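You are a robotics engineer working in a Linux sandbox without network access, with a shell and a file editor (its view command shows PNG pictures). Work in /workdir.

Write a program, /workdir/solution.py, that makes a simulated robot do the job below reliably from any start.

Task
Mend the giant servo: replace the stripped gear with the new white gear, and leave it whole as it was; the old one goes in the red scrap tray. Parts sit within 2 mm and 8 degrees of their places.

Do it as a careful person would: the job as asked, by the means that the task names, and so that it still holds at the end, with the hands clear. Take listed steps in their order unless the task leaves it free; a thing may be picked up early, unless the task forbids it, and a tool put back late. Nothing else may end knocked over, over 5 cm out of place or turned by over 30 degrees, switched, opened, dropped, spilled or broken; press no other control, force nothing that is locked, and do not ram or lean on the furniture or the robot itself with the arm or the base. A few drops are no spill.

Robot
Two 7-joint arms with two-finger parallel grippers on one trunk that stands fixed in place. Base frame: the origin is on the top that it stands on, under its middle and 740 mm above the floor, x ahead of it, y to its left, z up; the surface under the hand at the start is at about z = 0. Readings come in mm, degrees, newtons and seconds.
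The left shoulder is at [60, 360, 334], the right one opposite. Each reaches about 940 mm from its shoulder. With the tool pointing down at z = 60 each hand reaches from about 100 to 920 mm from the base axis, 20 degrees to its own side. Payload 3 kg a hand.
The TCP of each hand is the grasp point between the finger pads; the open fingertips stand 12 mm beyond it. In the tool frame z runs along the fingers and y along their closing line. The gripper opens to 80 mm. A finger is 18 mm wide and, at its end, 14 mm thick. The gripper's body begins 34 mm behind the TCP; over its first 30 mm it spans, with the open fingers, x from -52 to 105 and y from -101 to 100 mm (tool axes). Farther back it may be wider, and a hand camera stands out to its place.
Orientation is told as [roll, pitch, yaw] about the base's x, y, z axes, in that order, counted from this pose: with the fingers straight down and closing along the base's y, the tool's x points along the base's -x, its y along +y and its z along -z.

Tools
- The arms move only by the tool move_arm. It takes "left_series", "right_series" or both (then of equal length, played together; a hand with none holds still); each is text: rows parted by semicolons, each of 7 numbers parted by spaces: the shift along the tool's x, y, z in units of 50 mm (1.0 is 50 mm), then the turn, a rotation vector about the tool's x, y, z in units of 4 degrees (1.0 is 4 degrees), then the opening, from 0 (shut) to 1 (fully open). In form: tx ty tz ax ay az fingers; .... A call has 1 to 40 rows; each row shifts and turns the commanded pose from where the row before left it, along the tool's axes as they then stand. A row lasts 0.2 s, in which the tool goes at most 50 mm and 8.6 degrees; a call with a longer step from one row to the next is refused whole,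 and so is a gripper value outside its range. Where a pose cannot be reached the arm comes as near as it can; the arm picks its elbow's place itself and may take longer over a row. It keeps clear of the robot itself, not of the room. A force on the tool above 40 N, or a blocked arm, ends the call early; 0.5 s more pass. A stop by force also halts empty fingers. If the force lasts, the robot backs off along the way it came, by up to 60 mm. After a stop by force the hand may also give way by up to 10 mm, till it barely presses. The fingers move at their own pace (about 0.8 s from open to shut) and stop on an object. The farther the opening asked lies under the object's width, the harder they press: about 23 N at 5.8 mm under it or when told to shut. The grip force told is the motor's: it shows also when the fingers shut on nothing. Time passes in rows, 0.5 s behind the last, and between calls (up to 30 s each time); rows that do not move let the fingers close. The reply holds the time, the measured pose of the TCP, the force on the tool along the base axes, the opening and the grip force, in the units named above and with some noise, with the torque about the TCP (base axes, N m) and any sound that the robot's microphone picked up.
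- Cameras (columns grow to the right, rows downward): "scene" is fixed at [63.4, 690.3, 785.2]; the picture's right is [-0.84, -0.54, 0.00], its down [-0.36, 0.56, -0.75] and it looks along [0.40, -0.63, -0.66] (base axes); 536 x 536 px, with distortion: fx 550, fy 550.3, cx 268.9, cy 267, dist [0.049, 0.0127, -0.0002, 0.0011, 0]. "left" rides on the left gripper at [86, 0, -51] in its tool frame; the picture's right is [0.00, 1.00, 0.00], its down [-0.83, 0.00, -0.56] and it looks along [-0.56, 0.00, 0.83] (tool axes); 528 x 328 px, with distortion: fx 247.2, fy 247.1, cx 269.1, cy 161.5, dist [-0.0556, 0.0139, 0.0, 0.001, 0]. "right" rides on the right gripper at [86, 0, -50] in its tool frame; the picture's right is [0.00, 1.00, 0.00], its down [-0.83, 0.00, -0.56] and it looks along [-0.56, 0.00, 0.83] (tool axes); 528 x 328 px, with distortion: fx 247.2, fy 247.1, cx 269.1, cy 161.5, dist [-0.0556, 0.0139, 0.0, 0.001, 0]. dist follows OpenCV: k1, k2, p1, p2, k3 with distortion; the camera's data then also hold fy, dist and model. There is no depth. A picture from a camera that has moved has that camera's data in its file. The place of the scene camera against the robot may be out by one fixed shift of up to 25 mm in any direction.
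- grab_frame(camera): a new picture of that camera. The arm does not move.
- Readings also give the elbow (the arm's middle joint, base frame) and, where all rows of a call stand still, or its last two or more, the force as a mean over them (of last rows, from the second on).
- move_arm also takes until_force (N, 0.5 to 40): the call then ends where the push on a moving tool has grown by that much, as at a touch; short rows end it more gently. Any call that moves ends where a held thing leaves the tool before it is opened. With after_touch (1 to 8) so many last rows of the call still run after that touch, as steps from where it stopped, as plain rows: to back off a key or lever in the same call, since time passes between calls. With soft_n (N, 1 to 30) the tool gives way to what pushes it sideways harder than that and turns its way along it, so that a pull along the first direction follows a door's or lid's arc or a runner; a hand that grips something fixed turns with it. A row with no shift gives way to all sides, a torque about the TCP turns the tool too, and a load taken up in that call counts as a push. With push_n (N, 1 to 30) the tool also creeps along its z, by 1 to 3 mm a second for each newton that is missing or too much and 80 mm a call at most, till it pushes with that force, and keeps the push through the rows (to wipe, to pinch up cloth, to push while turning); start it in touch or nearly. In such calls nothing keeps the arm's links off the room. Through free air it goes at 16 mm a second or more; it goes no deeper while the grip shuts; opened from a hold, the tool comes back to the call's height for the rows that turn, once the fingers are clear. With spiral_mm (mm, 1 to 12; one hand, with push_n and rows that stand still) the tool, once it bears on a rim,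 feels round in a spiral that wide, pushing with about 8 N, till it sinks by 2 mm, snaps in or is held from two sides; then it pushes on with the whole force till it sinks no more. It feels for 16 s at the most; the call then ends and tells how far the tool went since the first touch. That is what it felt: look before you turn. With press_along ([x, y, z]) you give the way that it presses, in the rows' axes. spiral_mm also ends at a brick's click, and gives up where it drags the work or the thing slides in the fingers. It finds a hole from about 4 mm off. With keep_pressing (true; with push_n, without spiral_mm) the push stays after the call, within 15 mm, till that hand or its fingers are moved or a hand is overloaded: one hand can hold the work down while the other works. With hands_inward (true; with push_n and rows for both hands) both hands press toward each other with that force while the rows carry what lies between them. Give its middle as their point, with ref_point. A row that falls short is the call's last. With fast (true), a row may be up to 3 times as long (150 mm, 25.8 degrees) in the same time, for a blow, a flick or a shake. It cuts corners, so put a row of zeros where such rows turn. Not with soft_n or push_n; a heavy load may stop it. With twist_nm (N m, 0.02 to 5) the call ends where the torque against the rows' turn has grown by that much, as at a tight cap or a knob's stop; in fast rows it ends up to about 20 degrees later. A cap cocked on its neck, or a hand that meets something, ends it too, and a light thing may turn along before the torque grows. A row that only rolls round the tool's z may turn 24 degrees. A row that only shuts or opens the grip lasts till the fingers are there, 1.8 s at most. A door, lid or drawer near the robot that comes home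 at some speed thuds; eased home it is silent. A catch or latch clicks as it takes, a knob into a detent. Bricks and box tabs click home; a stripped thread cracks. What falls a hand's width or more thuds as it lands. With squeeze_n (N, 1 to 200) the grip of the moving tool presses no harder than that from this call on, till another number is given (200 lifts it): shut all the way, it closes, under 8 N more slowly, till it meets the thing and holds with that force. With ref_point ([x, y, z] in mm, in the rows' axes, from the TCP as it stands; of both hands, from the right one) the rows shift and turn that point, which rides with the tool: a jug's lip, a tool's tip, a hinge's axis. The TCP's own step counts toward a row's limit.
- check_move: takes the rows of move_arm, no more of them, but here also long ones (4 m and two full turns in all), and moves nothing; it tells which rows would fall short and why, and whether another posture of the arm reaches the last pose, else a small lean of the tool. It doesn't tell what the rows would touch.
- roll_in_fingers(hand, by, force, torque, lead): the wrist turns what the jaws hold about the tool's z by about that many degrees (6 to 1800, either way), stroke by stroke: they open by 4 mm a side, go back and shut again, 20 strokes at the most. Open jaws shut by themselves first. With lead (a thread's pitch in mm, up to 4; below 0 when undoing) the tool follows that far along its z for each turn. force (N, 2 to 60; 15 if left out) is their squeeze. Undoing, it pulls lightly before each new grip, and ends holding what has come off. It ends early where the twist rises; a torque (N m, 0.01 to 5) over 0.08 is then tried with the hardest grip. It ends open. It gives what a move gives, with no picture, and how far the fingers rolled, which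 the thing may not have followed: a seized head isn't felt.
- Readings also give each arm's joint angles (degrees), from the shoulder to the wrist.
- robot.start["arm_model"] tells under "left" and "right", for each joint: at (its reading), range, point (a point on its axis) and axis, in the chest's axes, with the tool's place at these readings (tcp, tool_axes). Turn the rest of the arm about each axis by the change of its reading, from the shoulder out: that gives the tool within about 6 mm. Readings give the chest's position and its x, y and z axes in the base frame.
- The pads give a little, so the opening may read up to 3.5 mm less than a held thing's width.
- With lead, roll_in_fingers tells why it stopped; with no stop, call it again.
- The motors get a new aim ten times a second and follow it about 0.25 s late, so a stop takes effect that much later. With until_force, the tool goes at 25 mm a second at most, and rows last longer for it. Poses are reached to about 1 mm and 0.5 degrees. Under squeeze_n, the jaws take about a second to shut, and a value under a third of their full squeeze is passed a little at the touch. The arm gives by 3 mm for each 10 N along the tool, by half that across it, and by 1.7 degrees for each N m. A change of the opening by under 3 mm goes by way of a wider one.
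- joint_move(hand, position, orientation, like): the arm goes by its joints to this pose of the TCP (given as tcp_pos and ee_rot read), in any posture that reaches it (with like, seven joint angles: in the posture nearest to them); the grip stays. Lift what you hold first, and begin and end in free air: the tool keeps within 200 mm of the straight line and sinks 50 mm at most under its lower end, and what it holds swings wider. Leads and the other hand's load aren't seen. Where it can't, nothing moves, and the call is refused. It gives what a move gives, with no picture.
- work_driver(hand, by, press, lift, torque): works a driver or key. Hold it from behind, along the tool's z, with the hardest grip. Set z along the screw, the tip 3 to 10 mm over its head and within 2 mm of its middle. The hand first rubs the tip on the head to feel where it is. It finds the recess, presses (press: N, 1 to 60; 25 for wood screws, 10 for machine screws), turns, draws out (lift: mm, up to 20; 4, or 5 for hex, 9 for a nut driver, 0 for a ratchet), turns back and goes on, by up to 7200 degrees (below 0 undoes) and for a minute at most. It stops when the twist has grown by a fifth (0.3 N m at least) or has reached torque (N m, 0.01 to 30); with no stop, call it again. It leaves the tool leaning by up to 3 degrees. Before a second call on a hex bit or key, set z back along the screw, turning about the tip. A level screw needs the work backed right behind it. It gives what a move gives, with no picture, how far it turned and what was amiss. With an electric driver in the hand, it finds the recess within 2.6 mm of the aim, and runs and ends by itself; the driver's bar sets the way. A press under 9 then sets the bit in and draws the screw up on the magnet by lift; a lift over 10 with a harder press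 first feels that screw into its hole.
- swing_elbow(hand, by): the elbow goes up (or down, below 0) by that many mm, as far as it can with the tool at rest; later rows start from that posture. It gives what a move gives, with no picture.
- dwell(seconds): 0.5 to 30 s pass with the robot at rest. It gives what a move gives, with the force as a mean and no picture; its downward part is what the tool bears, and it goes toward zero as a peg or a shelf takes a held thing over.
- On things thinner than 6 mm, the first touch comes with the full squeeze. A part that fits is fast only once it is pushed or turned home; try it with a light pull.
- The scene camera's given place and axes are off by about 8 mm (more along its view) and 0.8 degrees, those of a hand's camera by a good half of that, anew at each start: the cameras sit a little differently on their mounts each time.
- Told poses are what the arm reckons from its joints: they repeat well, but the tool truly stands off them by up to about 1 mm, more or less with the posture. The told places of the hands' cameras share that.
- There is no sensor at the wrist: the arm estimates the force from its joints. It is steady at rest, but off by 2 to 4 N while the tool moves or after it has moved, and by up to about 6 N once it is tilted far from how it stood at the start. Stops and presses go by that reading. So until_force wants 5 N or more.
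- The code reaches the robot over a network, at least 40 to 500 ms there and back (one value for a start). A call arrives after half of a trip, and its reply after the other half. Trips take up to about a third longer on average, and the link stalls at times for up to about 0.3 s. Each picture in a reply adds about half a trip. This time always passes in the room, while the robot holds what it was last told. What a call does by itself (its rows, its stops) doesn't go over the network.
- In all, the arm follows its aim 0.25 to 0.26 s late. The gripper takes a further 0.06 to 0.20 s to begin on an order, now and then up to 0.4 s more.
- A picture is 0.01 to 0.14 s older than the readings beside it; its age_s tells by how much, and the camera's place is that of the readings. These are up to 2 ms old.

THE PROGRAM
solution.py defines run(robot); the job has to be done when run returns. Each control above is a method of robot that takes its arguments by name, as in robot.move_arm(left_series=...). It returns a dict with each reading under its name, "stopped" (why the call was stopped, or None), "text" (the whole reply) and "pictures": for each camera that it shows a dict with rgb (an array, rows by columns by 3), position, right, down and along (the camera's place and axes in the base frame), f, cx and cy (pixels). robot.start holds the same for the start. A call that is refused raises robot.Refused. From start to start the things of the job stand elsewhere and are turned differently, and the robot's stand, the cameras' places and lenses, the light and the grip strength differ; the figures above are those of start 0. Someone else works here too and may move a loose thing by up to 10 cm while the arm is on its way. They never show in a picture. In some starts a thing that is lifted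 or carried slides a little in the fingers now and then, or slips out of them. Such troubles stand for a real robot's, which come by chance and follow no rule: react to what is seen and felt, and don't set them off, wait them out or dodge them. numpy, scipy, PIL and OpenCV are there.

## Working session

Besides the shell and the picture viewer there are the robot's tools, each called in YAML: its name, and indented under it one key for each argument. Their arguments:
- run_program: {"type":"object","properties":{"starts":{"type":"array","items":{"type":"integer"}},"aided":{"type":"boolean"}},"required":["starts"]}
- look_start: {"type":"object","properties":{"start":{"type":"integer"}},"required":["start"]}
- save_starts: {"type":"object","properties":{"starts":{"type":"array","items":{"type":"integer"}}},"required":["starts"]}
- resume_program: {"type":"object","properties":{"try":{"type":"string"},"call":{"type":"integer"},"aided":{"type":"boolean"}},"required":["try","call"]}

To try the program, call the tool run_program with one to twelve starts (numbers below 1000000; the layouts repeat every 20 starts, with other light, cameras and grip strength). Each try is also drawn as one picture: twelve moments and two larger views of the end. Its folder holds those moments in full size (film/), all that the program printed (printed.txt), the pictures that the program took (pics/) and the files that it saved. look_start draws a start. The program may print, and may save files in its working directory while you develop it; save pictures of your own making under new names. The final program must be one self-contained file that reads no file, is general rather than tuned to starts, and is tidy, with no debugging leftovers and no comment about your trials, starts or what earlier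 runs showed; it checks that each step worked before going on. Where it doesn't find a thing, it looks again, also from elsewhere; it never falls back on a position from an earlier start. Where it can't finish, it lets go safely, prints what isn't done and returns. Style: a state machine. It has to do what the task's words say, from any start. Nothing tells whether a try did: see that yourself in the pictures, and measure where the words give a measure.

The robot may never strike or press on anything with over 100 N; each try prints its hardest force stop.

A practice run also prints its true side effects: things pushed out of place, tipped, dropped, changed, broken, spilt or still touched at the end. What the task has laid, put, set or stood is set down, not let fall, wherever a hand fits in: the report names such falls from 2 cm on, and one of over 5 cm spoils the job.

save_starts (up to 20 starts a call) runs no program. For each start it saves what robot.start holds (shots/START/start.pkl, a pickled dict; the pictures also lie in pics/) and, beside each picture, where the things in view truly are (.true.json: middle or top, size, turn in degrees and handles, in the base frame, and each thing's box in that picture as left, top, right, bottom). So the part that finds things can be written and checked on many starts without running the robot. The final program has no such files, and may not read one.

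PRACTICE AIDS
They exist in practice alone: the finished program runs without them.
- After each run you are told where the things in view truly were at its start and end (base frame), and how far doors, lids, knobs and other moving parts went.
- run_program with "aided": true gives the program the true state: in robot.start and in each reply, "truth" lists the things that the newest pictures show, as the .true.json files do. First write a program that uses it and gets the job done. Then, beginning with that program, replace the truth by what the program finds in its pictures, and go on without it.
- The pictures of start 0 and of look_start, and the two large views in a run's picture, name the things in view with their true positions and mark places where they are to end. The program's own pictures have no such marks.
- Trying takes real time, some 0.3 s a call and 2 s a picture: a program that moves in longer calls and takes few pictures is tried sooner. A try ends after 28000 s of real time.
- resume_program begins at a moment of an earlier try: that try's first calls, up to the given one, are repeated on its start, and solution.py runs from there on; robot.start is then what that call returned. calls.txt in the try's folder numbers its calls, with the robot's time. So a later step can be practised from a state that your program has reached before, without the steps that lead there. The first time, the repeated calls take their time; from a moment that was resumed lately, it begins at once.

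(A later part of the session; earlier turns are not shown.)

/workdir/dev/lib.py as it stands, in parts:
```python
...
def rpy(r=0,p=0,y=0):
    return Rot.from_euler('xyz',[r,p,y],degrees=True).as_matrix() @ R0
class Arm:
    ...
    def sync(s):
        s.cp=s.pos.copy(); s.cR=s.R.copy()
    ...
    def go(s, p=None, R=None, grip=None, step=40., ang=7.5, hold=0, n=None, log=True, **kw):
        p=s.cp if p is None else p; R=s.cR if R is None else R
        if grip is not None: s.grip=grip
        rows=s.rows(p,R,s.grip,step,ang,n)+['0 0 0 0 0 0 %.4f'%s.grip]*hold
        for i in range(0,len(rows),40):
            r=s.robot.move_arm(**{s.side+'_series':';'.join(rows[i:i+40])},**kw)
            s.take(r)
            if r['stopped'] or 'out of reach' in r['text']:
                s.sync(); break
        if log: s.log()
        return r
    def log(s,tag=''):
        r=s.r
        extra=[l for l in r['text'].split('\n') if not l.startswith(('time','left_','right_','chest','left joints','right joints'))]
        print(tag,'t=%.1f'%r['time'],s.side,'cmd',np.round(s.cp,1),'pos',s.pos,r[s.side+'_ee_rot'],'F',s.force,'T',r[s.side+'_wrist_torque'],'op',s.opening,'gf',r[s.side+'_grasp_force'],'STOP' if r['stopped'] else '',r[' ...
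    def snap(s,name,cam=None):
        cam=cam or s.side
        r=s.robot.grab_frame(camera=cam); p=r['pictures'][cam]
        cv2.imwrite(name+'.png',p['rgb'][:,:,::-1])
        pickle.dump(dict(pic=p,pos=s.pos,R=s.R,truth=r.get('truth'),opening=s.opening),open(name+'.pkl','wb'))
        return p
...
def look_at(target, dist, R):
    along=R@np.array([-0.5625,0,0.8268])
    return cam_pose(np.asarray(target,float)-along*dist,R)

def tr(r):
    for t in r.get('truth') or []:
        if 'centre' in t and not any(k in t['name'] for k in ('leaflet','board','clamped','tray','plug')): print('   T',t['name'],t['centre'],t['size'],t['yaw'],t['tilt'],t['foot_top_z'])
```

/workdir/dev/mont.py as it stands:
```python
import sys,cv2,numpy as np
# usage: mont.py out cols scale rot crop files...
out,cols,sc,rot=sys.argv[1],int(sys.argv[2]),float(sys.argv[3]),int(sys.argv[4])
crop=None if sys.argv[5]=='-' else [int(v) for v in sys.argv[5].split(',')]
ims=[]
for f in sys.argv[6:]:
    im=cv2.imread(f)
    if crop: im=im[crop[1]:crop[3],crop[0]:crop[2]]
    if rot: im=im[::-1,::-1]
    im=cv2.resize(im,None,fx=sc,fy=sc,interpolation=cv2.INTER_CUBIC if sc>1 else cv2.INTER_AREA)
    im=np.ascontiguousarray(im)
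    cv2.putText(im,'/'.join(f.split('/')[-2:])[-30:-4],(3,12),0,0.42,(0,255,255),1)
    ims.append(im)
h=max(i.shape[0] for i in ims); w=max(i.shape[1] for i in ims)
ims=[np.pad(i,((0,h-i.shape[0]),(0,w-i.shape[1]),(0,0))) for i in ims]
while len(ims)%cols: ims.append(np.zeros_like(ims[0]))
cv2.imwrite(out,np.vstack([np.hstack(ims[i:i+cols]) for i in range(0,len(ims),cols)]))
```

resume_program:
  try: "004_start0"
  call: 27
  aided: true

```text
start 0: the program ran to its end; ended at 74 s after 40 calls; force stops 0; side effects: none; picture: runs/005_start0/film.png
truly, at the start (base frame, mm): white gear middle [287.0, 30.0, 27.0], turned -90.0 degrees; gear cover middle [357.0, 190.0, 89.0], turned -90.0 degrees; red servo arm middle [357.0, 206.0, 117.0], turned -90.0 degrees; red scrap tray top [377.0, 25.0, 16.0], turned 62.0 degrees; servo leaflet middle [638.0, 114.0, 133.0], turned -90.0 degrees; red scrap tray middle [377.0, 25.0, 23.0], turned 62.0 degrees; clamped giant servo middle [357.0, 190.0, 66.0], turned -90.0 degrees; servo project board middle [357.0, 190.0, 14.0], turned -90.0 degrees
truly, at the end (base frame, mm): black gear middle [356.0, 184.0, 80.0], turned -90.0 degrees; white gear middle [287.0, 30.0, 27.0], turned -90.0 degrees; brass gear middle [356.0, 184.0, 93.0], turned -90.0 degrees; output gear middle [357.0, 206.0, 106.0], turned -90.0 degrees; gear cover middle [426.0, 320.0, 31.0], turned -90.0 degrees; red servo arm middle [427.0, 410.0, 19.0], turned -90.0 degrees; stripped gear middle [357.0, 206.0, 87.0], turned -90.0 degrees; red scrap tray top [377.0, 25.0, 16.0], turned 62.0 degrees; clamped giant servo middle [357.0, 190.0, 66.0], turned -90.0 degrees; servo project board middle [357.0, 190.0, 14.0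], turned -90.0 degrees; red scrap tray middle [377.0, 25.0, 23.0], turned 62.0 degrees; servo leaflet middle [638.0, 114.0, 133.0], turned -90.0 degrees; white signal plug middle [387.0, -592.0, 5.0], turned -90.0 degrees
s [357.2 205.5 149.5] [0.0, 0.0, -89.9] F [-0.4  0.4  0. ] T [-0.06, 0.08, -0.01] op 79.7 gf 0.0   
   T white gear [287.0, 30.0, 27.0] [30.0, 30.0, 13.0] -90.0 0 [20.0, 33.0]
   T brass gear [356.0, 184.0, 93.0] [30.0, 30.0, 17.0] -90.0 0 [85.0, 102.0]
   T output gear [357.0, 206.0, 106.0] [30.0, 30.0, 26.0] -90.0 0 [93.0, 119.0]
   T gear cover [426.0, 320.0, 31.0] [73.0, 40.0, 38.0] -90.0 0 [12.0, 50.0]
   T red servo arm [427.0, 410.0, 19.0] [64.0, 18.0, 14.0] -90.0 0 [12.0, 26.0]
   T stripped gear [357.0, 206.0, 87.0] [30.0, 30.0, 13.0] -90.0 0 [80.0, 93.0]
 t=66.2 left cmd [357. 190. 160.] pos [357.8 189.8 158.6] [0.1, 0.1, 0.2] F [-0.7 -1.1 -1.1] T [0.21, 0.03, 0.03] op 79.7 gf 0.0   
 t=67.7 left cmd [349.8 190.  147.5] pos [350.2 190.  146.1] [0.0, -19.7, 0.1] F [-2.4  1.8  0.4] T [-0.21, -0.37, 0.03] op 79.7 gf 0.0   
   T black gear [356.0, 184.0, 80.0] [30.0, 30.0, 11.0] -90.0 0 [74.0, 85.0]
   T white gear [287.0, 30.0, 27.0] [30.0, 30.0, 13.0] -90.0 0 [20.0, 33.0]
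   T brass gear [356.0, 184.0, 93.0] [30.0, 30.0, 17.0] -90.0 0 [85.0, 102.0]
   T output gear [357.0, 206.0, 106.0] [30.0, 30.0, 26.0] -90.0 0 [93.0, 119.0]
   T gear cover [426.0, 320.0, 31.0] [73.0, 40.0, 38.0] -90.0 0 [12.0, 50.0]
   T red servo arm [427.0, 410.0, 19.0] [64.0, 18.0, 14.0] -90.0 0 [12.0, 26.0]
   T stripped gear [357.0, 206.0, 87.0] [30.0, 30.0, 13.0] -90.0 0 [80.0, 93.0]
 t=69.1 left cmd [342.  190.2 144.6] pos [342.  190.2 144.6] [0.0, -28.3, -0.2] F [-2.8  1.  -1.6] T [-0.14, -0.4, 0.07] op 79.7 gf 0.1   ['left hand out of reach, approached as far as the arm can: row 2 (row 2: joint 7 at its end (1 is at the shoulder); short by 7.0 mm and 7.0 degrees)']
   T black gear [356.0, 184.0, 80.0] [30.0, 30.0, 11.0] -90.0 0 [74.0, 85.0]
   T white gear [287.0, 30.0, 27.0] [30.0, 30.0, 13.0] -90.0 0 [20.0, 33.0]
   T brass gear [356.0, 184.0, 93.0] [30.0, 30.0, 17.0] -90.0 0 [85.0, 102.0]
   T output gear [357.0, 206.0, 106.0] [30.0, 30.0, 26.0] -90.0 0 [93.0, 119.0]
   T gear cover [426.0, 320.0, 31.0] [73.0, 40.0, 38.0] -90.0 0 [12.0, 50.0]
   T red servo arm [427.0, 410.0, 19.0] [64.0, 18.0, 14.0] -90.0 0 [12.0, 26.0]
   T stripped gear [357.0, 206.0, 87.0] [30.0, 30.0, 13.0] -90.0 0 [80.0, 93.0]
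 t=70.9 left cmd [357. 190. 160.] pos [357.1 190.2 159.9] [0.0, -0.1, 0.1] F [ 0.2 -0.4  0.4] T [0.09, -0.11, -0.04] op 79.7 gf 0.0   
 t=74.2 left cmd [357. 206. 150.] pos [356.5 205.9 149.4] [-0.1, 0.0, -89.8] F [-0.2  0.8  0.8] T [-0.05, -0.01, 0.08] op 79.7 gf 0.0
```

```bash
cd /workdir; d=runs/005_start0; grep -v '   T' $d/printed.txt | head -22| cut -c1-220; python3 dev/mont.py /tmp/m.png 3 1.9 1 100,0,440,328 $d/arm_park.png $d/cover_c.png $d/cover_d.png $d/open_a.png $d/open_b.png $d/open_c.png
```

```text
 t=28.7 left cmd [427. 410. 160.] pos [426.7 410.2 160. ] [0.1, 0.0, -90.0] F [-1.9 -0.8  0.2] T [0.03, -0.33, 0.11] op 17.5 gf 22.9   
 t=30.1 left cmd [427. 410.  34.] pos [426.5 409.6  34.1] [0.1, 0.0, -90.0] F [-0.2  0.7  0.1] T [-0.13, -0.1, 0.03] op 17.5 gf 22.7   
 t=32.1 left cmd [427.1 410.1  24.9] pos [427.1 410.1  24.9] [0.1, 0.0, -90.0] F [-0.9  1.4  0.6] T [-0.15, -0.15, 0.05] op 17.5 gf 22.8 STOP stopped in row 7 (left hand): the force on the tool changed by as much as was 
 t=33.9 left cmd [427.1 410.1  24.9] pos [427.  410.1  24.8] [0.1, 0.0, -90.0] F [-0.5  1.1  0.1] T [-0.1, -0.12, 0.04] op 40.3 gf 0.0   
 t=34.9 left cmd [427. 410.  80.] pos [426.4 409.3  79.4] [0.0, 0.1, -90.0] F [-0.3  0.4 -1.1] T [0.04, -0.12, 0.04] op 40.3 gf 0.1   
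 t=36.9 left cmd [427. 410. 160.] pos [427.7 408.8 160.1] [0.1, 0.0, -90.0] F [ 0.4 -1.9 -1.9] T [0.34, -0.09, 0.12] op 64.4 gf 0.1   
 t=39.5 left cmd [357. 190. 160.] pos [357.6 189.7 160. ] [0.0, 0.0, -90.0] F [-1.7  0.1 -0.9] T [0.02, -0.22, 0.03] op 64.4 gf 0.1   
 t=41.2 left cmd [357. 190.  98.] pos [356.9 189.7  98.4] [0.0, 0.0, -90.0] F [-0.8  1.   0.1] T [-0.11, -0.2, 0.05] op 64.4 gf 0.0   
 t=43.3 left cmd [357. 190.  98.] pos [357.  189.7  97.9] [0.0, 0.0, -90.0] F [-1.2  0.3  0.4] T [-0.07, -0.25, 0.13] op 39.8 gf 22.1   ['heard: pop']
 t=44.5 left cmd [357. 190. 102.] pos [357.2 189.8 101.9] [0.0, 0.0, -90.0] F [-0.3 -0.1 -0.8] T [-0.11, -0.15, 0.01] op 39.8 gf 23.5   
 t=45.5 left cmd [357. 190. 106.] pos [356.9 189.8 106.4] [0.0, 0.0, -90.0] F [-0.8  0.2 -0.4] T [-0.1, -0.12, 0.02] op 39.8 gf 23.1   
 t=46.5 left cmd [357. 190. 110.] pos [356.8 189.7 110.2] [0.0, 0.0, -90.0] F [-1.   0.4  0.9] T [-0.12, -0.18, -0.05] op 39.8 gf 22.7   
 t=47.5 left cmd [357. 190. 114.] pos [356.7 189.7 113.7] [0.0, 0.0, -90.0] F [-0.3 -0.4  0.5] T [-0.06, -0.13, -0.06] op 39.8 gf 22.9   
 t=49.6 left cmd [357. 190. 170.] pos [357.  190.1 170. ] [0.0, 0.0, -90.0] F [-1.2  1.2 -2.8] T [-0.09, -0.21, -0.14] op 39.8 gf 23.3   
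 t=52.1 left cmd [427. 320. 170.] pos [427.3 318.4 169.6] [0.0, 0.0, -90.0] F [-1.2 -0.1  0.2] T [0.06, -0.1, 0.1] op 39.8 gf 23.2   
 t=54.2 left cmd [427. 320.  48.] pos [427.4 319.8  48.8] [0.0, 0.0, -90.0] F [-1.4  0.2 -0.1] T [0.11, -0.27, 0.04] op 39.8 gf 22.5   
 t=56.0 left cmd [427.  319.9  40. ] pos [427.  319.9  40. ] [0.0, 0.0, -90.0] F [-0.5  1.2 -2.5] T [-0.05, -0.13, 0.14] op 39.8 gf 23.3 STOP stopped in row 6 (left hand): the force on the tool changed by as much as was 
 t=57.8 left cmd [427.  319.9  40. ] pos [427.  319.9  39.9] [0.0, 0.0, -90.0] F [-0.2  1.1 -2.5] T [-0.06, -0.11, 0.18] op 63.7 gf 0.0   
 t=59.6 left cmd [427. 320. 100.] pos [427.7 319.1  99.4] [0.0, 0.0, -90.0] F [-1.   0.8 -0.8] T [-0.06, -0.26, -0.12] op 63.7 gf 0.1   
 t=60.7 left cmd [427. 320. 160.] pos [427.4 319.1 159.4] [0.1, 0.0, -89.9] F [-0.8  0.5 -1.3] T [-0.04, -0.05, 0.01] op 63.7 gf 0.0   
 t=62.9 left cmd [357. 206. 150.] pos [357.2 205.5 149.5] [0.0, 0.0, -89.9] F [-0.4  0.4  0. ] T [-0.06, 0.08, -0.01] op 79.7 gf 0.0   
 t=66.2 left cmd [357. 190. 160.] pos [357.8 189.8 158.6] [0.1, 0.1, 0.2] F [-0.7 -1.1 -1.1] T [0.21, 0.03, 0.03] op 79.7 gf 0.0   
```

View /tmp/m.png

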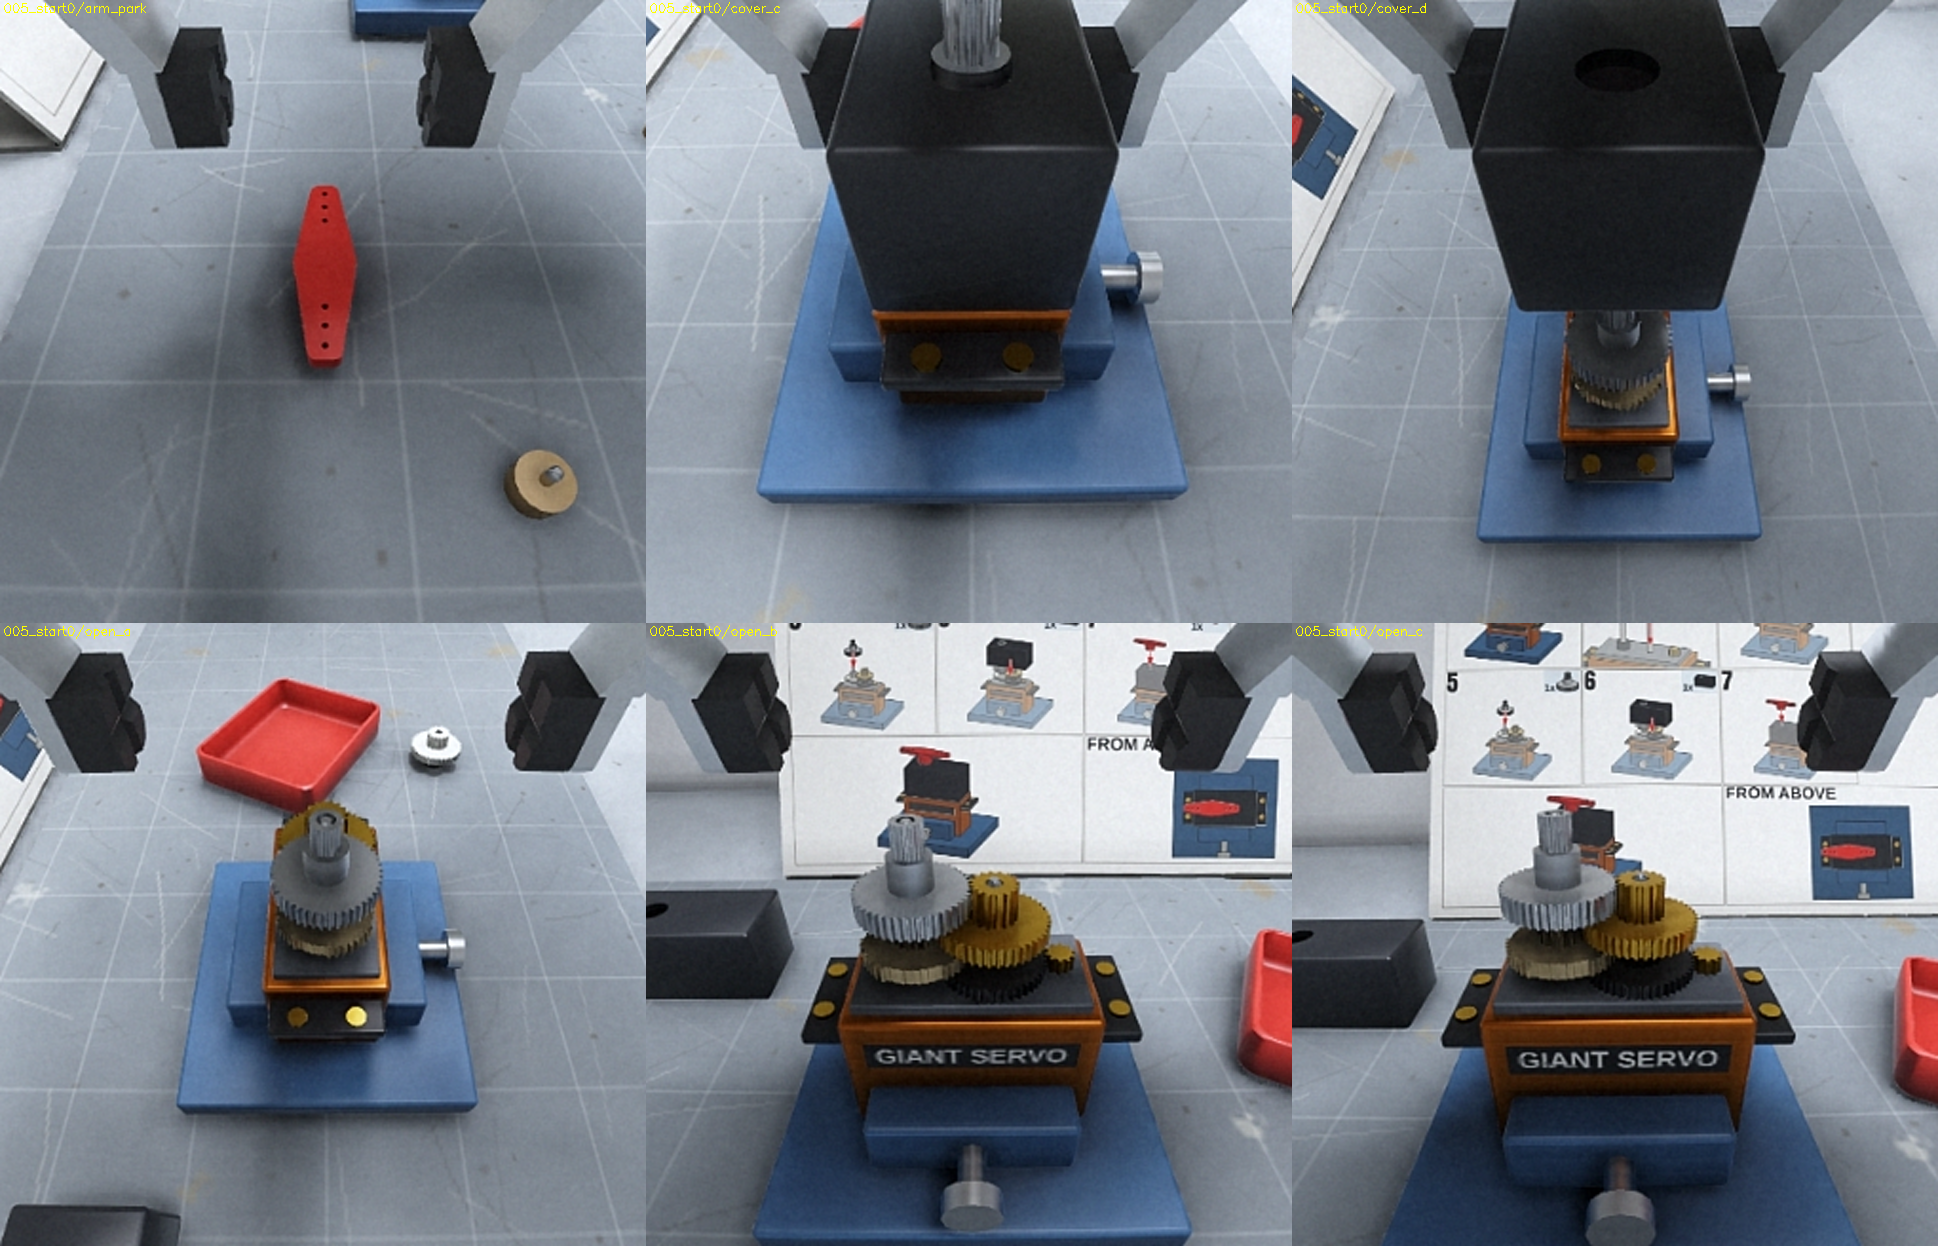

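```bash
cd /workdir; python3 - <<'EOF'
s=open('dev/lib.py').read()
s=s.replace("def tr(r):","def tr(r,key=''):").replace("if 'centre' in t and not","if 'centre' in t and key in t['name'] and not")
s=s.replace("""'STOP' if r['stopped'] else '',r['stopped'] or '',extra or '')""","""('STOP '+r['stopped'][:70]) if r['stopped'] else '',extra or '')""")
open('dev/lib.py','w').write(s)
EOF
cat > dev/e4.py <<'EOF'
def run(robot):
    L=Arm(robot,'left')
    S=np.array([356.7,190,0.])
    R=rpy(0,0,-90)
    for name,y,z,foot,park in [('output',16,114,93,[40,290-50]),('brass',-5.7,103,85,[90,290]),('stripped',16,98,80,None)]:
        if name=='output': park=[20,190]
        L.go(S+[0,y,150],R,grip=0.45,log=False)
        L.go(S+[0,y,z],R,step=10); L.snap(name+'_a')
        L.go(grip=0,hold=4); L.snap(name+'_b')
        L.go(L.cp+[0,0,6],step=2)
        L.go(S+[0,y,z+(125-foot)],step=8); L.snap(name+'_c'); tr(robot.grab_frame(camera='left'),name)
        if park:
            P=S+[*park,0]; zb=12
        else:
            P=np.array([377,25,0.]); zb=16
        L.go(P+[0,0,L.cp[2]],log=False)
        L.go(P+[0,0,z-foot+zb+6],log=False)
        L.go(P+[0,0,z-foot+zb-4],until_force=5,step=2)
        L.go(grip=0.4,hold=3,log=False)
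        L.go(P+[0,0,70],log=False); L.snap(name+'_d'); tr(robot.grab_frame(camera='left'),name)
        L.go(P+[0,0,150],log=False)
    L.go(S+[0,16,150],R,grip=1); L.snap('bare_a')
    R2=rpy(0,-20,0)
    L.go(S+[0,0,160],rpy(0,0,0),log=False)
    L.go(look_at(S+[0,0,90],130,R2),R2,log=False); L.snap('bare_b')
    L.go(S+[0,0,160],rpy(0,0,0),log=False)
    L.go(S+[0,16,150],R,grip=0.45,log=False)
    W=S+[-70,-160,0]
    L.go(W+[0,0,150],log=False)
    L.go(W+[0,0,60],log=False)
    L.go(W+[0,0,38],step=10); L.snap('white_a')
    L.go(grip=0,hold=4); L.snap('white_b')
    L.go(L.cp+[0,0,6],step=2)
    L.go(W+[0,0,70],step=8); L.snap('white_c')
    L.go(W+[0,0,150],log=False)
    L.go(S+[0,16,150],R); L.snap('white_d'); tr(robot.grab_frame(camera='left'))
EOF
cat dev/lib.py dev/e4.py > solution.py
```

```text
(no output)
```

resume_program:
  try: "005_start0"
  call: 67
  aided: true

```text
start 0: the program ran to its end; ended at 154 s after 71 calls; force stops 0; side effects: gears second is still touched; picture: runs/006_start0/film.png
truly, at the start (base frame, mm): white gear middle [287.0, 30.0, 27.0], turned -90.0 degrees; gear cover middle [357.0, 190.0, 89.0], turned -90.0 degrees; red servo arm middle [357.0, 206.0, 117.0], turned -90.0 degrees; red scrap tray top [377.0, 25.0, 16.0], turned 62.0 degrees; servo leaflet middle [638.0, 114.0, 133.0], turned -90.0 degrees; red scrap tray middle [377.0, 25.0, 23.0], turned 62.0 degrees; clamped giant servo middle [357.0, 190.0, 66.0], turned -90.0 degrees; servo project board middle [357.0, 190.0, 14.0], turned -90.0 degrees
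truly, at the end (base frame, mm): black gear middle [357.0, 184.0, 80.0], turned -90.0 degrees; white gear middle [357.0, 206.0, 138.0], turned -90.0 degrees; brass gear middle [446.0, 480.0, 20.0], turned -85.0 degrees; output gear middle [376.0, 380.0, 25.0], turned -90.0 degrees; gear cover middle [426.0, 320.0, 31.0], turned -90.0 degrees; red servo arm middle [427.0, 410.0, 19.0], turned -90.0 degrees; stripped gear middle [378.0, 25.0, 23.0], turned -90.0 degrees; red scrap tray top [377.0, 25.0, 16.0], turned 62.0 degrees; clamped giant servo middle [357.0, 190.0, 66.0], turned -90.0 degrees; servo project board middle [357.0, 190.0, 14.0], turned -90.0 degrees; red scrap tray middle [377.0, 25.0, 23.0], turned 62.0 degrees; servo leaflet middle [638.0, 114.0, 133.0], turned -90.0 degrees; white signal plug middle [387.0, -592.0, 5.0], turned -90.0 degrees
s asked; the commanded pose now lies on the row's line, as far along as the tool got"]
   T brass gear [446.0, 480.0, 20.0] [30.0, 30.0, 17.0] -85.0 0 [12.0, 29.0]
 t=117.3 left cmd [356.7 206.   98. ] pos [357.9 205.2  97.9] [0.0, 0.1, -89.6] F [-1.6 -0.6  0.2] T [0.08, -0.31, 0.1] op 35.8 gf 0.0  
 t=119.4 left cmd [356.7 206.   98. ] pos [357.6 205.2  98. ] [0.0, 0.1, -89.6] F [-3.8 -0.9 -0.8] T [0.16, -0.35, 0.05] op 10.8 gf 22.6  
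 t=120.7 left cmd [356.7 206.  104. ] pos [357.6 204.7 104. ] [0.0, 0.1, -89.6] F [-2.6  1.8 -1.6] T [-0.01, -0.35, -0.02] op 10.8 gf 22.8  
 t=122.3 left cmd [356.7 206.  143. ] pos [358.  204.9 143.8] [0.0, 0.1, -89.7] F [-0.2  0.7  0.1] T [-0.04, -0.06, -0.05] op 10.8 gf 23.1  
   T stripped gear [358.0, 206.0, 132.0] [30.0, 30.0, 13.0] -90.0 0 [125.0, 139.0]
 t=127.1 left cmd [378.8  23.7  34.3] pos [378.8  23.7  34.3] [0.0, 0.1, -89.6] F [-2.3 -0.6  0.2] T [0.02, -0.23, 0.1] op 10.8 gf 23.1 STOP stopped in row 5 (left hand): the force on the tool changed by as much ["stopped in row 5 (left hand): the force on the tool changed by as much as was asked; the commanded pose now lies on the row's line, as far along as the tool got"]
   T stripped gear [378.0, 25.0, 23.0] [30.0, 30.0, 13.0] -90.0 0 [16.0, 29.0]
 t=132.3 left cmd [356.7 206.  150. ] pos [357.1 206.3 149.7] [0.2, -0.2, -90.2] F [-0.8 -0.2 -1.3] T [0.02, -0.19, 0.23] op 79.7 gf 0.1  
 t=145.9 left cmd [286.7  30.   38. ] pos [287.1  30.3  37.4] [-0.1, -0.3, -90.1] F [-0.9 -0.2  0.1] T [-0.02, -0.14, 0.02] op 36.4 gf 0.1  
 t=148.0 left cmd [286.7  30.   38. ] pos [287.1  30.3  37.6] [-0.1, -0.3, -90.1] F [-1.1 -0.9  0.5] T [0.11, -0.17, 0.06] op 11.0 gf 22.8  
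 t=149.3 left cmd [286.7  30.   44. ] pos [287.3  30.1  43.7] [-0.1, -0.3, -90.1] F [-2.4  0.1  0.1] T [-0.08, -0.37, -0.04] op 11.0 gf 23.3  
 t=150.7 left cmd [286.7  30.   70. ] pos [287.3  30.6  69.5] [-0.1, -0.3, -90.1] F [-0.4 -1.  -0.1] T [0.15, -0.12, 0.04] op 10.8 gf 22.8  
 t=153.4 left cmd [356.7 206.  150. ] pos [357.4 206.4 149.3] [-0.1, -0.3, -90.1] F [-1.2  1.  -0.2] T [-0.12, -0.37, 0.15] op 10.8 gf 23.3  
   T black gear [357.0, 184.0, 80.0] [30.0, 30.0, 11.0] -90.0 0 [74.0, 85.0]
   T white gear [357.0, 206.0, 138.0] [30.0, 30.0, 13.0] -90.0 1 [132.0, 145.0]
   T output gear [376.0, 380.0, 25.0] [30.0, 30.0, 26.0] -90.0 0 [12.0, 38.0]
   T gear cover [426.0, 320.0, 31.0] [73.0, 40.0, 38.0] -90.0 0 [12.0, 50.0]
   T red servo arm [427.0, 410.0, 19.0] [64.0, 18.0, 14.0] -90.0 0 [12.0, 26.0]
```

```bash
cd /workdir; sed -i "s/'left joints','right joints'/'left joints','right joints','stopped in'/" dev/lib.py; d=runs/006_start0; head -12 $d/printed.txt | cut -c1-170; python3 dev/mont.py /tmp/m.png 5 2.0 1 170,60,370,328 $d/{output,brass,stripped}_{b,c,d}.png $d/bare_{a,b}.png $d/white_{a,b,c,d}.png
```

```text
 t=77.0 left cmd [356.7 206.  114. ] pos [356.8 205.4 114.1] [-0.1, 0.0, -89.9] F [ 0.3 -0.5 -0.3] T [-0.02, 0.07, 0.12] op 36.2 gf 0.1  
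 t=79.2 left cmd [356.7 206.  114. ] pos [356.7 205.5 113.8] [-0.1, 0.0, -89.9] F [-0.3  0.2 -0.3] T [-0.11, -0.01, 0.12] op 11.2 gf 23.1  
 t=80.5 left cmd [356.7 206.  120. ] pos [357.  206.2 119.8] [-0.1, 0.0, -89.9] F [-0.5 -0.4 -0.7] T [-0.06, -0.11, 0.11] op 11.2 gf 23.1  
 t=82.7 left cmd [356.7 206.  146. ] pos [356.5 206.1 145.9] [-0.1, 0.0, -89.9] F [-1.2 -0.4 -0.1] T [0.06, -0.17, 0.11] op 11.2 gf 23.4  
   T output gear [356.0, 206.0, 138.0] [30.0, 30.0, 26.0] -90.0 0 [125.0, 151.0]
 t=88.8 left cmd [376.6 379.9  32.5] pos [376.6 379.9  32.5] [0.1, 0.2, -89.9] F [-0.9 -1.1 -0.1] T [0.17, -0.16, 0.03] op 11.2 gf 22.8 STOP stopped in row 6 (left hand):
   T output gear [376.0, 380.0, 25.0] [30.0, 30.0, 26.0] -90.0 0 [12.0, 38.0]
 t=97.3 left cmd [356.7 184.3 103. ] pos [356.1 185.1 103.6] [-0.1, -0.1, -90.2] F [-2.   1.6 -0.9] T [0.01, -0.28, 0.12] op 36.2 gf 0.1  
 t=99.5 left cmd [356.7 184.3 103. ] pos [357.  185.5 104.3] [0.0, -0.1, -90.2] F [ 1.2  1.6 -0.9] T [0.14, -0.24, 0.08] op 11.0 gf 23.2  
 t=100.8 left cmd [356.7 184.3 109. ] pos [356.7 185.7 109.5] [-0.1, -0.1, -90.2] F [-0.5  0.4 -1.5] T [0.06, -0.15, 0.03] op 11.0 gf 22.6  
 t=102.4 left cmd [356.7 184.3 143. ] pos [356.3 185.9 143.9] [-0.1, -0.1, -90.2] F [-0.2  1.6 -0.6] T [0.03, -0.04, -0.05] op 11.0 gf 23.0  
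   T brass gear [356.0, 184.0, 133.0] [30.0, 30.0, 17.0] -90.0 0 [125.0, 142.0]
```

View /tmp/m.png

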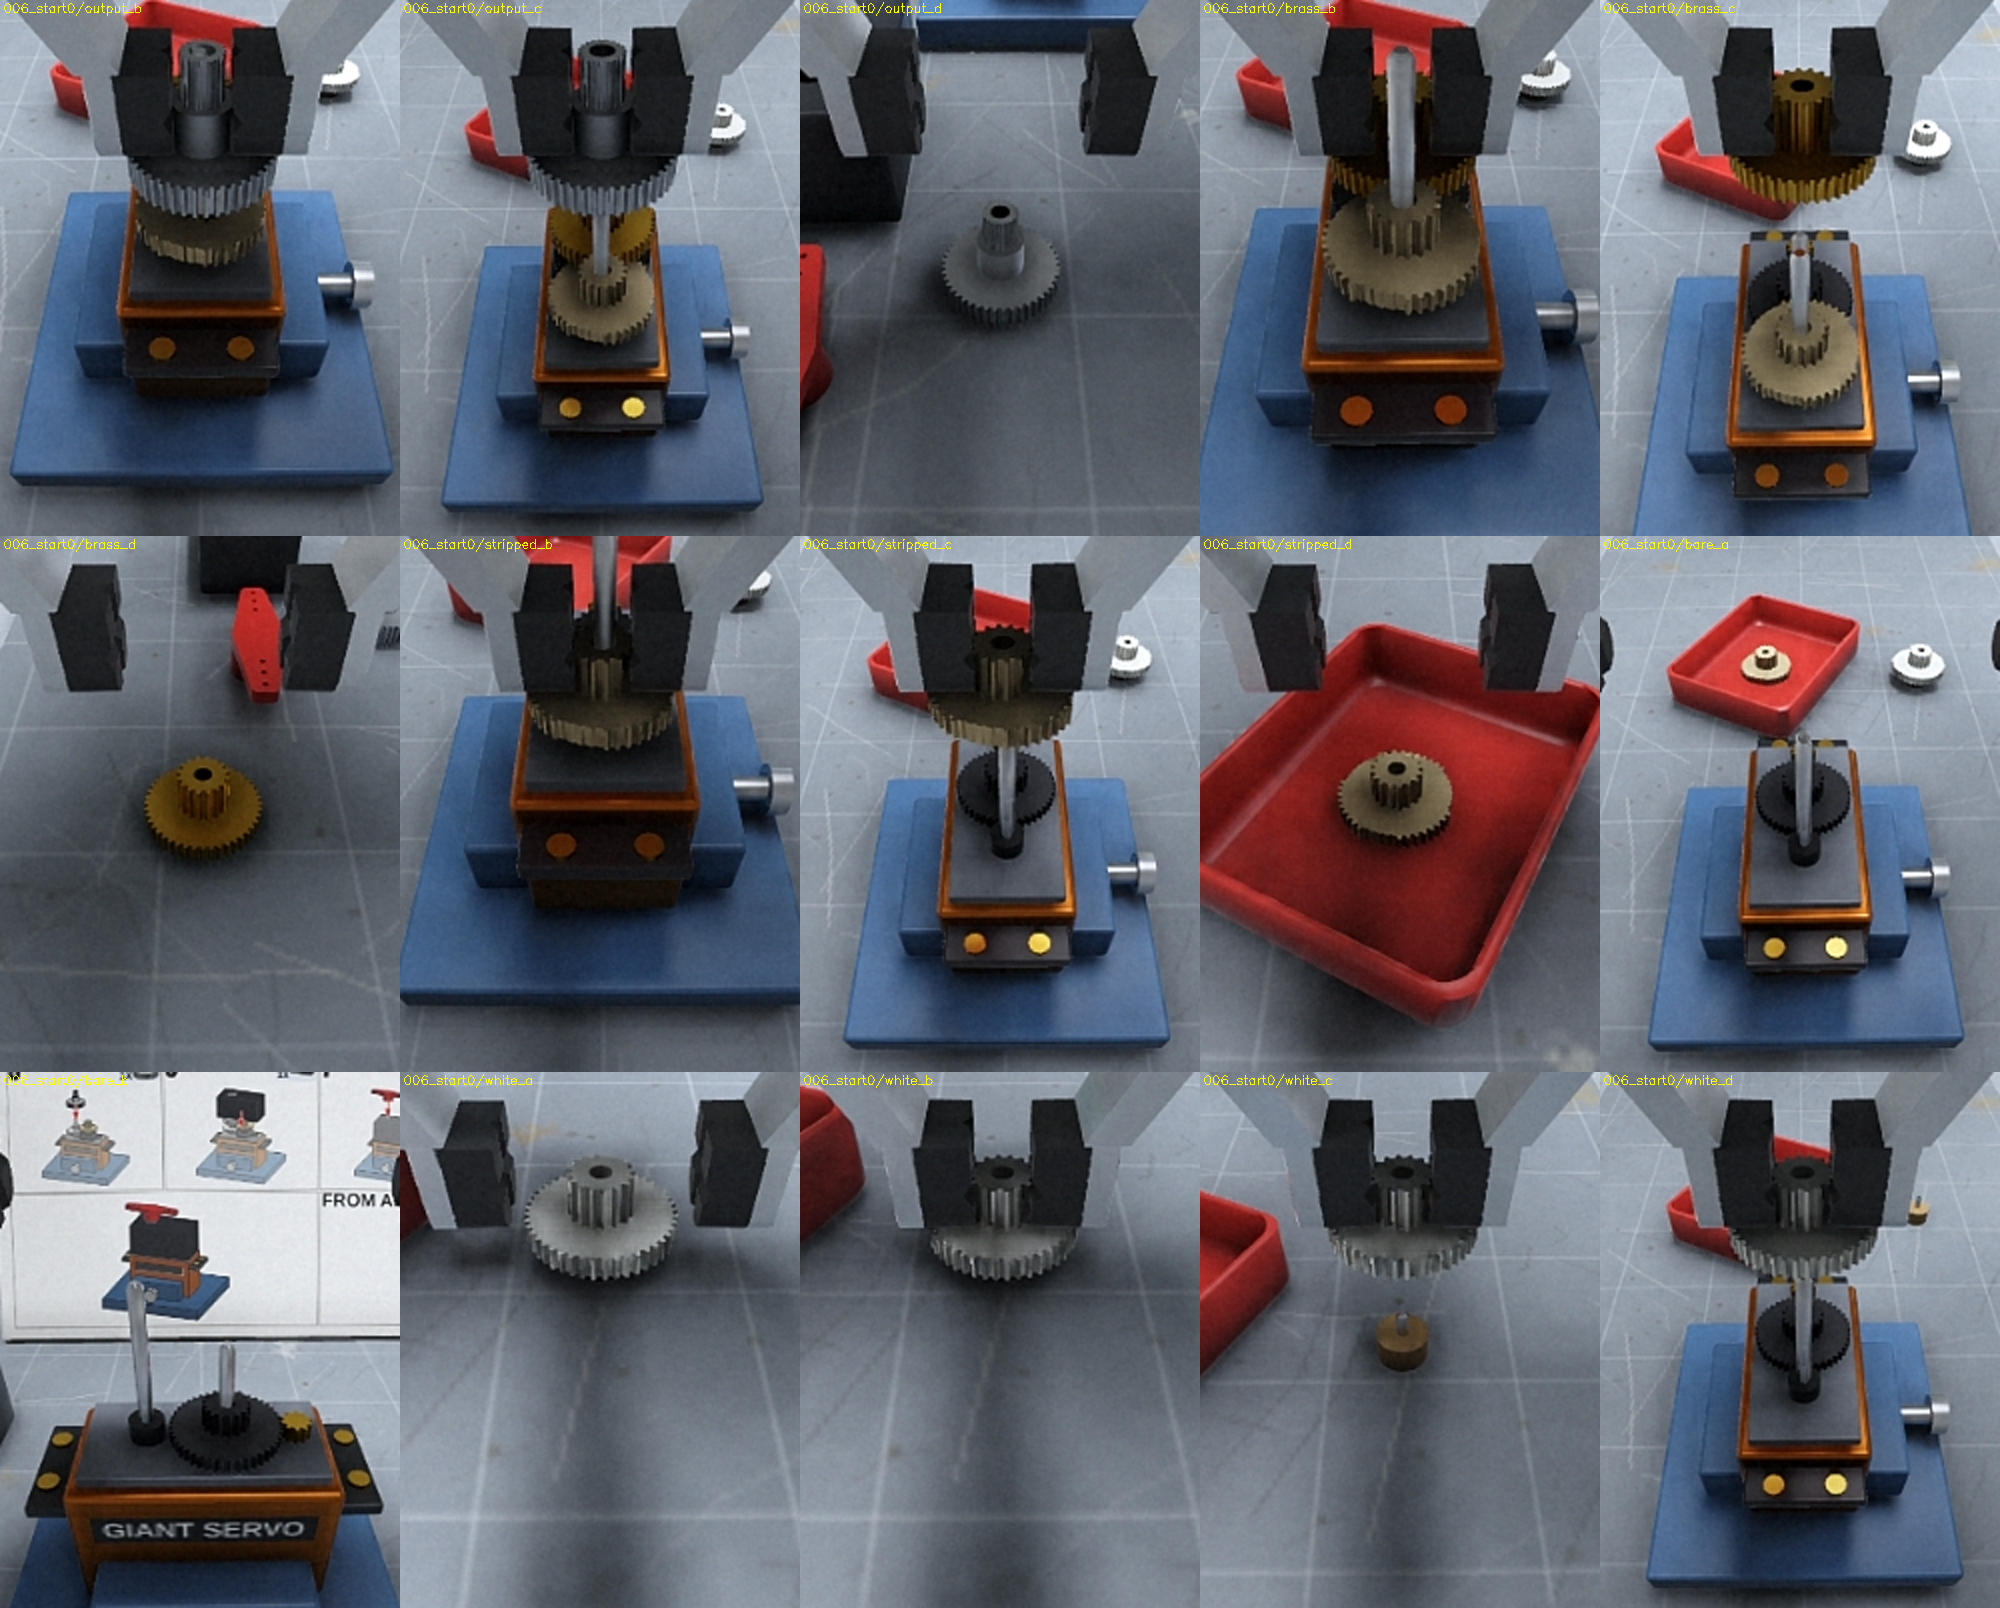

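```bash
cd /workdir; python3 - <<'EOF'
s=open('dev/lib.py').read()
s=s.replace("""        rows=s.rows(p,R,s.grip,step,ang,n)""","""        p0=s.cp.copy(); p=np.array(p,float)
        rows=s.rows(p,R,s.grip,step,ang,n)""")
s=s.replace("""            if r['stopped'] or 'out of reach' in r['text']:
                s.sync(); break""","""            if r['stopped'] and 'row\\'s line' in r['stopped'] and np.linalg.norm(p-p0)>0:
                u=(p-p0)/np.linalg.norm(p-p0); s.cp=p0+u*np.dot(s.pos-p0,u); break
            if r['stopped'] or 'out of reach' in r['text']:
                s.sync(); break""")
s=s.replace("""    def log(s,tag=''):""","""    def fine(s,p,R=None,tol=0.25,**kw):
        p=np.array(p,float); R=s.cR if R is None else R
        s.go(p,R,log=False,**kw)
        for k in range(4):
            e=p-s.pos; er=Rot.from_matrix(R@s.R.T)
            if np.linalg.norm(e[:2])<tol and abs(e[2])<0.5: break
            s.go(p+e,er.as_matrix()@R,log=False); s.cp=p.copy(); s.cR=R.copy()
        s.log('fine%d'%k)
    def log(s,tag=''):""")
open('dev/lib.py','w').write(s)
EOF
cat > dev/e5.py <<'EOF'
def run(robot):
    L=Arm(robot,'left')
    S=np.array([356.7,190,0.])
    R=rpy(0,0,-90)
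    for dx,dy in [(0,0),(1,0),(-1,0),(0,1),(0,-1),(2,0),(-2,0),(0,2),(0,-2),(3,0),(0,3)]:
        print('---',dx,dy)
        L.fine(S+[dx,16+dy,141],R)
        L.go(L.cp+[0,0,-16],until_force=7,step=2,hold=2); L.snap(f'ins_{dx}_{dy}'); tr(robot.grab_frame(camera='left'),'white')
        L.go([*L.cp[:2],141],step=5,log=False)
EOF
cat dev/lib.py dev/e5.py > solution.py; wc -l runs/006_start0/calls.txt
```

```text
138 runs/006_start0/calls.txt
```

resume_program:
  try: "006_start0"
  call: 138
  aided: true

```text
start 0: the program ran to its end; ended at 225 s after 88 calls; force stops 0; side effects: gears second is still touched; picture: runs/007_start0/film.png
truly, at the start (base frame, mm): white gear middle [287.0, 30.0, 27.0], turned -90.0 degrees; gear cover middle [357.0, 190.0, 89.0], turned -90.0 degrees; red servo arm middle [357.0, 206.0, 117.0], turned -90.0 degrees; red scrap tray top [377.0, 25.0, 16.0], turned 62.0 degrees; servo leaflet middle [638.0, 114.0, 133.0], turned -90.0 degrees; red scrap tray middle [377.0, 25.0, 23.0], turned 62.0 degrees; clamped giant servo middle [357.0, 190.0, 66.0], turned -90.0 degrees; servo project board middle [357.0, 190.0, 14.0], turned -90.0 degrees
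truly, at the end (base frame, mm): black gear middle [357.0, 184.0, 80.0], turned -90.0 degrees; white gear middle [356.0, 209.0, 129.0], turned -90.0 degrees; brass gear middle [446.0, 479.0, 20.0], turned -85.0 degrees; output gear middle [376.0, 380.0, 25.0], turned -90.0 degrees; gear cover middle [426.0, 320.0, 31.0], turned -90.0 degrees; red servo arm middle [427.0, 410.0, 19.0], turned -90.0 degrees; stripped gear middle [378.0, 24.0, 23.0], turned -90.0 degrees; red scrap tray top [377.0, 25.0, 16.0], turned 62.0 degrees; clamped giant servo middle [357.0, 190.0, 66.0], turned -90.0 degrees; servo project board middle [357.0, 190.0, 14.0], turned -90.0 degrees; red scrap tray middle [377.0, 25.0, 23.0], turned 62.0 degrees; servo leaflet middle [638.0, 114.0, 133.0], turned -90.0 degrees; white signal plug middle [387.0, -592.0, 5.0], turned -90.0 degrees
37.3] pos [358.7 205.6 137.3] [0.2, -0.2, -90.1] F [-0.9  0.5 -0.2] T [-0.18, -0.09, 0.17] op 10.8 gf 22.7 STOP stopped in row 4 (left hand): the force on the tool changed by as much 
   T white gear [358.0, 205.0, 125.0] [30.0, 30.0, 13.0] -90.0 2 [118.0, 132.0]
--- -2 0
fine3 t=203.6 left cmd [354.7 206.  141. ] pos [354.2 205.8 140.6] [0.1, -0.2, -90.1] F [-1.9 -1.4 -0.3] T [0.15, -0.29, 0.01] op 10.8 gf 23.0  
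 t=204.9 left cmd [354.7 206.  137.4] pos [354.9 205.8 137.4] [0.1, -0.2, -90.1] F [ 0.  -1.4  1. ] T [0.18, -0.15, 0.14] op 10.8 gf 22.5 STOP stopped in row 4 (left hand): the force on the tool changed by as much 
   T white gear [354.0, 205.0, 126.0] [30.0, 30.0, 13.0] -90.0 2 [118.0, 133.0]
--- 0 2
fine3 t=209.9 left cmd [356.7 208.  141. ] pos [356.5 208.5 140.9] [0.1, -0.2, -90.1] F [ 0.6 -0.2 -0.5] T [0.0, 0.04, 0.2] op 10.8 gf 23.0  
 t=211.3 left cmd [356.7 208.  137.4] pos [357.3 208.5 137.4] [0.1, -0.2, -90.1] F [-1.   1.2 -0.4] T [-0.22, -0.07, 0.19] op 10.8 gf 23.6 STOP stopped in row 4 (left hand): the force on the tool changed by as much 
   T white gear [357.0, 208.0, 126.0] [30.0, 30.0, 13.0] -90.0 2 [119.0, 133.0]
--- 0 -2
fine3 t=216.3 left cmd [356.7 204.  141. ] pos [357.6 204.2 141.1] [-0.1, 0.0, -89.7] F [-1.   0.4 -1.6] T [-0.05, -0.17, 0.07] op 10.8 gf 22.9  
 t=217.7 left cmd [356.7 204.  136.9] pos [357.4 204.3 136.9] [0.0, 0.0, -89.7] F [-1.2  1.3 -0.2] T [-0.04, -0.16, 0.03] op 10.8 gf 23.0 STOP stopped in row 4 (left hand): the force on the tool changed by as much 
   T white gear [357.0, 204.0, 125.0] [30.0, 30.0, 13.0] -90.0 2 [118.0, 132.0]
--- 3 0
fine0 t=219.6 left cmd [359.7 206.  141. ] pos [359.8 206.  141. ] [0.0, 0.0, -89.7] F [-0.5 -0.4 -0.2] T [-0.06, -0.08, -0.01] op 10.8 gf 23.3  
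 t=220.8 left cmd [359.7 206.  137.4] pos [360.1 206.  137.4] [0.0, 0.0, -89.8] F [ 0.4  0.8 -0.3] T [-0.11, -0.1, 0.04] op 10.8 gf 23.0 STOP stopped in row 4 (left hand): the force on the tool changed by as much 
   T white gear [360.0, 206.0, 126.0] [30.0, 30.0, 13.0] -90.0 2 [118.0, 133.0]
--- 0 3
fine0 t=222.7 left cmd [356.7 209.  141. ] pos [356.8 208.8 141.1] [0.0, 0.0, -89.8] F [ 1.2 -0.5 -1.6] T [0.1, 0.07, 0.02] op 10.8 gf 22.7  
 t=224.2 left cmd [356.7 209.  137.3] pos [357.4 209.  137.3] [0.0, 0.0, -89.7] F [ 1.4 -0.2 -0.4] T [0.05, 0.13, 0.14] op 10.8 gf 23.2 STOP stopped in row 4 (left hand): the force on the tool changed by as much 
   T white gear [357.0, 209.0, 126.0] [30.0, 30.0, 13.0] -90.0 2 [119.0, 133.0]
```

```bash
cd /workdir; d=runs/007_start0; head -24 $d/printed.txt | cut -c1-150
```

```text
--- 0 0
fine3 t=158.2 left cmd [356.7 206.  141. ] pos [357.  205.7 141. ] [0.2, 0.2, -90.1] F [-0.6  0.4  0.3] T [-0.05, -0.11, 0.03] op 10.8 gf 23.0  
 t=160.8 left cmd [356.7 206.  125. ] pos [357.1 205.9 125.3] [0.2, 0.2, -90.1] F [ 0.6 -0.2 -0.7] T [0.04, -0.04, 0.12] op 10.8 gf 23.5  
   T white gear [357.0, 205.0, 113.0] [30.0, 30.0, 13.0] -90.0 1 [106.0, 120.0]
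--- 1 0
fine2 t=164.9 left cmd [357.7 206.  141. ] pos [357.8 206.2 141.3] [-0.1, 0.1, -89.8] F [-0.2  1.4 -0.5] T [-0.1, -0.16, -0.02] op 10.8 gf 23.3  
 t=167.5 left cmd [357.7 206.  125. ] pos [357.4 206.1 125.6] [-0.1, 0.1, -89.8] F [-1.2 -2.5 -0.7] T [0.43, -0.13, -0.02] op 10.8 gf 23.2  
   T white gear [357.0, 206.0, 114.0] [30.0, 30.0, 13.0] -90.0 1 [107.0, 120.0]
--- -1 0
fine3 t=173.2 left cmd [355.7 206.  141. ] pos [355.1 206.1 141. ] [-0.1, 0.1, -89.8] F [-0.8  1.4 -0.4] T [0.0, -0.13, 0.11] op 10.8 gf 22.9  
 t=175.7 left cmd [355.7 206.  125. ] pos [356.7 206.  125.4] [0.1, 0.1, -90.2] F [0.8 3.3 0.6] T [-0.03, -0.25, 0.18] op 10.8 gf 22.2  
   T white gear [356.0, 205.0, 113.0] [30.0, 30.0, 13.0] -90.0 1 [107.0, 120.0]
--- 0 1
fine3 t=181.4 left cmd [356.7 207.  141. ] pos [356.4 207.4 141.6] [0.3, -0.3, -89.7] F [-1.2  0.6 -1.1] T [0.1, -0.12, -0.09] op 10.8 gf 22.5  
 t=183.9 left cmd [356.7 207.  125. ] pos [356.8 206.9 125.5] [0.4, -0.4, -89.7] F [ 0.6 -3.   0.5] T [0.14, -0.07, 0.05] op 10.8 gf 23.0  
   T white gear [357.0, 206.0, 114.0] [30.0, 30.0, 13.0] -90.0 1 [107.0, 120.0]
--- 0 -1
fine3 t=189.6 left cmd [356.7 205.  141. ] pos [356.9 204.7 140.9] [0.0, 0.1, -89.7] F [-0.3 -0.4 -0.6] T [0.18, 0.03, 0.0] op 10.8 gf 22.9  
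 t=192.2 left cmd [356.7 205.  125. ] pos [357.2 205.9 125.2] [-0.1, 0.2, -89.7] F [-2.5  3.8  2.7] T [0.01, -0.14, 0.06] op 10.8 gf 23.0  
   T white gear [357.0, 205.0, 113.0] [30.0, 30.0, 13.0] -90.0 2 [106.0, 120.0]
--- 2 0
fine3 t=197.0 left cmd [358.7 206.  141. ] pos [358.8 205.8 140.9] [0.2, -0.2, -90.0] F [-0.6 -0.4 -0.4] T [-0.03, -0.16, 0.13] op 10.8 gf 23.1  
 t=198.4 left cmd [358.7 206.  137.3] pos [358.7 205.6 137.3] [0.2, -0.2, -90.1] F [-0.9  0.5 -0.2] T [-0.18, -0.09, 0.17] op 10.8 gf 22.7 STOP stoppe
   T white gear [358.0, 205.0, 125.0] [30.0, 30.0, 13.0] -90.0 2 [118.0, 132.0]
```

```bash
cd /workdir; cat > dev/e6.py <<'EOF'
def run(robot):
    L=Arm(robot,'left')
    S=np.array([356.8,190,0.])
    R=rpy(0,0,-90)
    def put(name,y,ztop,z,op):
        print('--- put',name)
        L.fine(S+[0,y,ztop],R,tol=0.5)
        L.go([*L.cp[:2],z-4],until_force=8,step=3); L.go(hold=2); L.snap(name+'_in')
        tr(robot.grab_frame(camera='left'),name)
        L.go(grip=op,hold=3)
        L.go([*L.cp[:2],150],step=15); L.snap(name+'_done');tr(robot.grab_frame(camera='left'),name)
    def get(name,p,op,zup):
        print('--- get',name)
        L.go([p[0],p[1],150],R,grip=op,log=False)
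        L.go([p[0],p[1],p[2]+15],log=False)
        L.fine(p,R,step=8,tol=0.5)
        L.go(grip=0,hold=4)
        L.go([p[0],p[1],zup],log=False); tr(robot.grab_frame(camera='left'),name)
    put('white',16,141,98,0.45)
    get('brass',[446.3,479.7,30],0.45,150)
    L.go(S+[0,-5.7,150],log=False)
    put('brass',-5.7,126,103,0.45)
    get('output',[376.3,380,33],0.45,150)
    L.go(S+[0,16,150],log=False)
    put('output',16,144,114,0.45)
    get('cover',[426.4,320,40],0.8,160)
    L.go(S+[0,0,160],log=False)
    put('cover',0,152,98,0.8)
    get('arm',[427,410,26],0.45,150)
    L.go(S+[0,16,150],log=False)
    put('arm',16,137,124,0.45)
    tr(robot.grab_frame(camera='left'))
EOF
cat dev/lib.py dev/e6.py > solution.py
```

```text
(no output)
```

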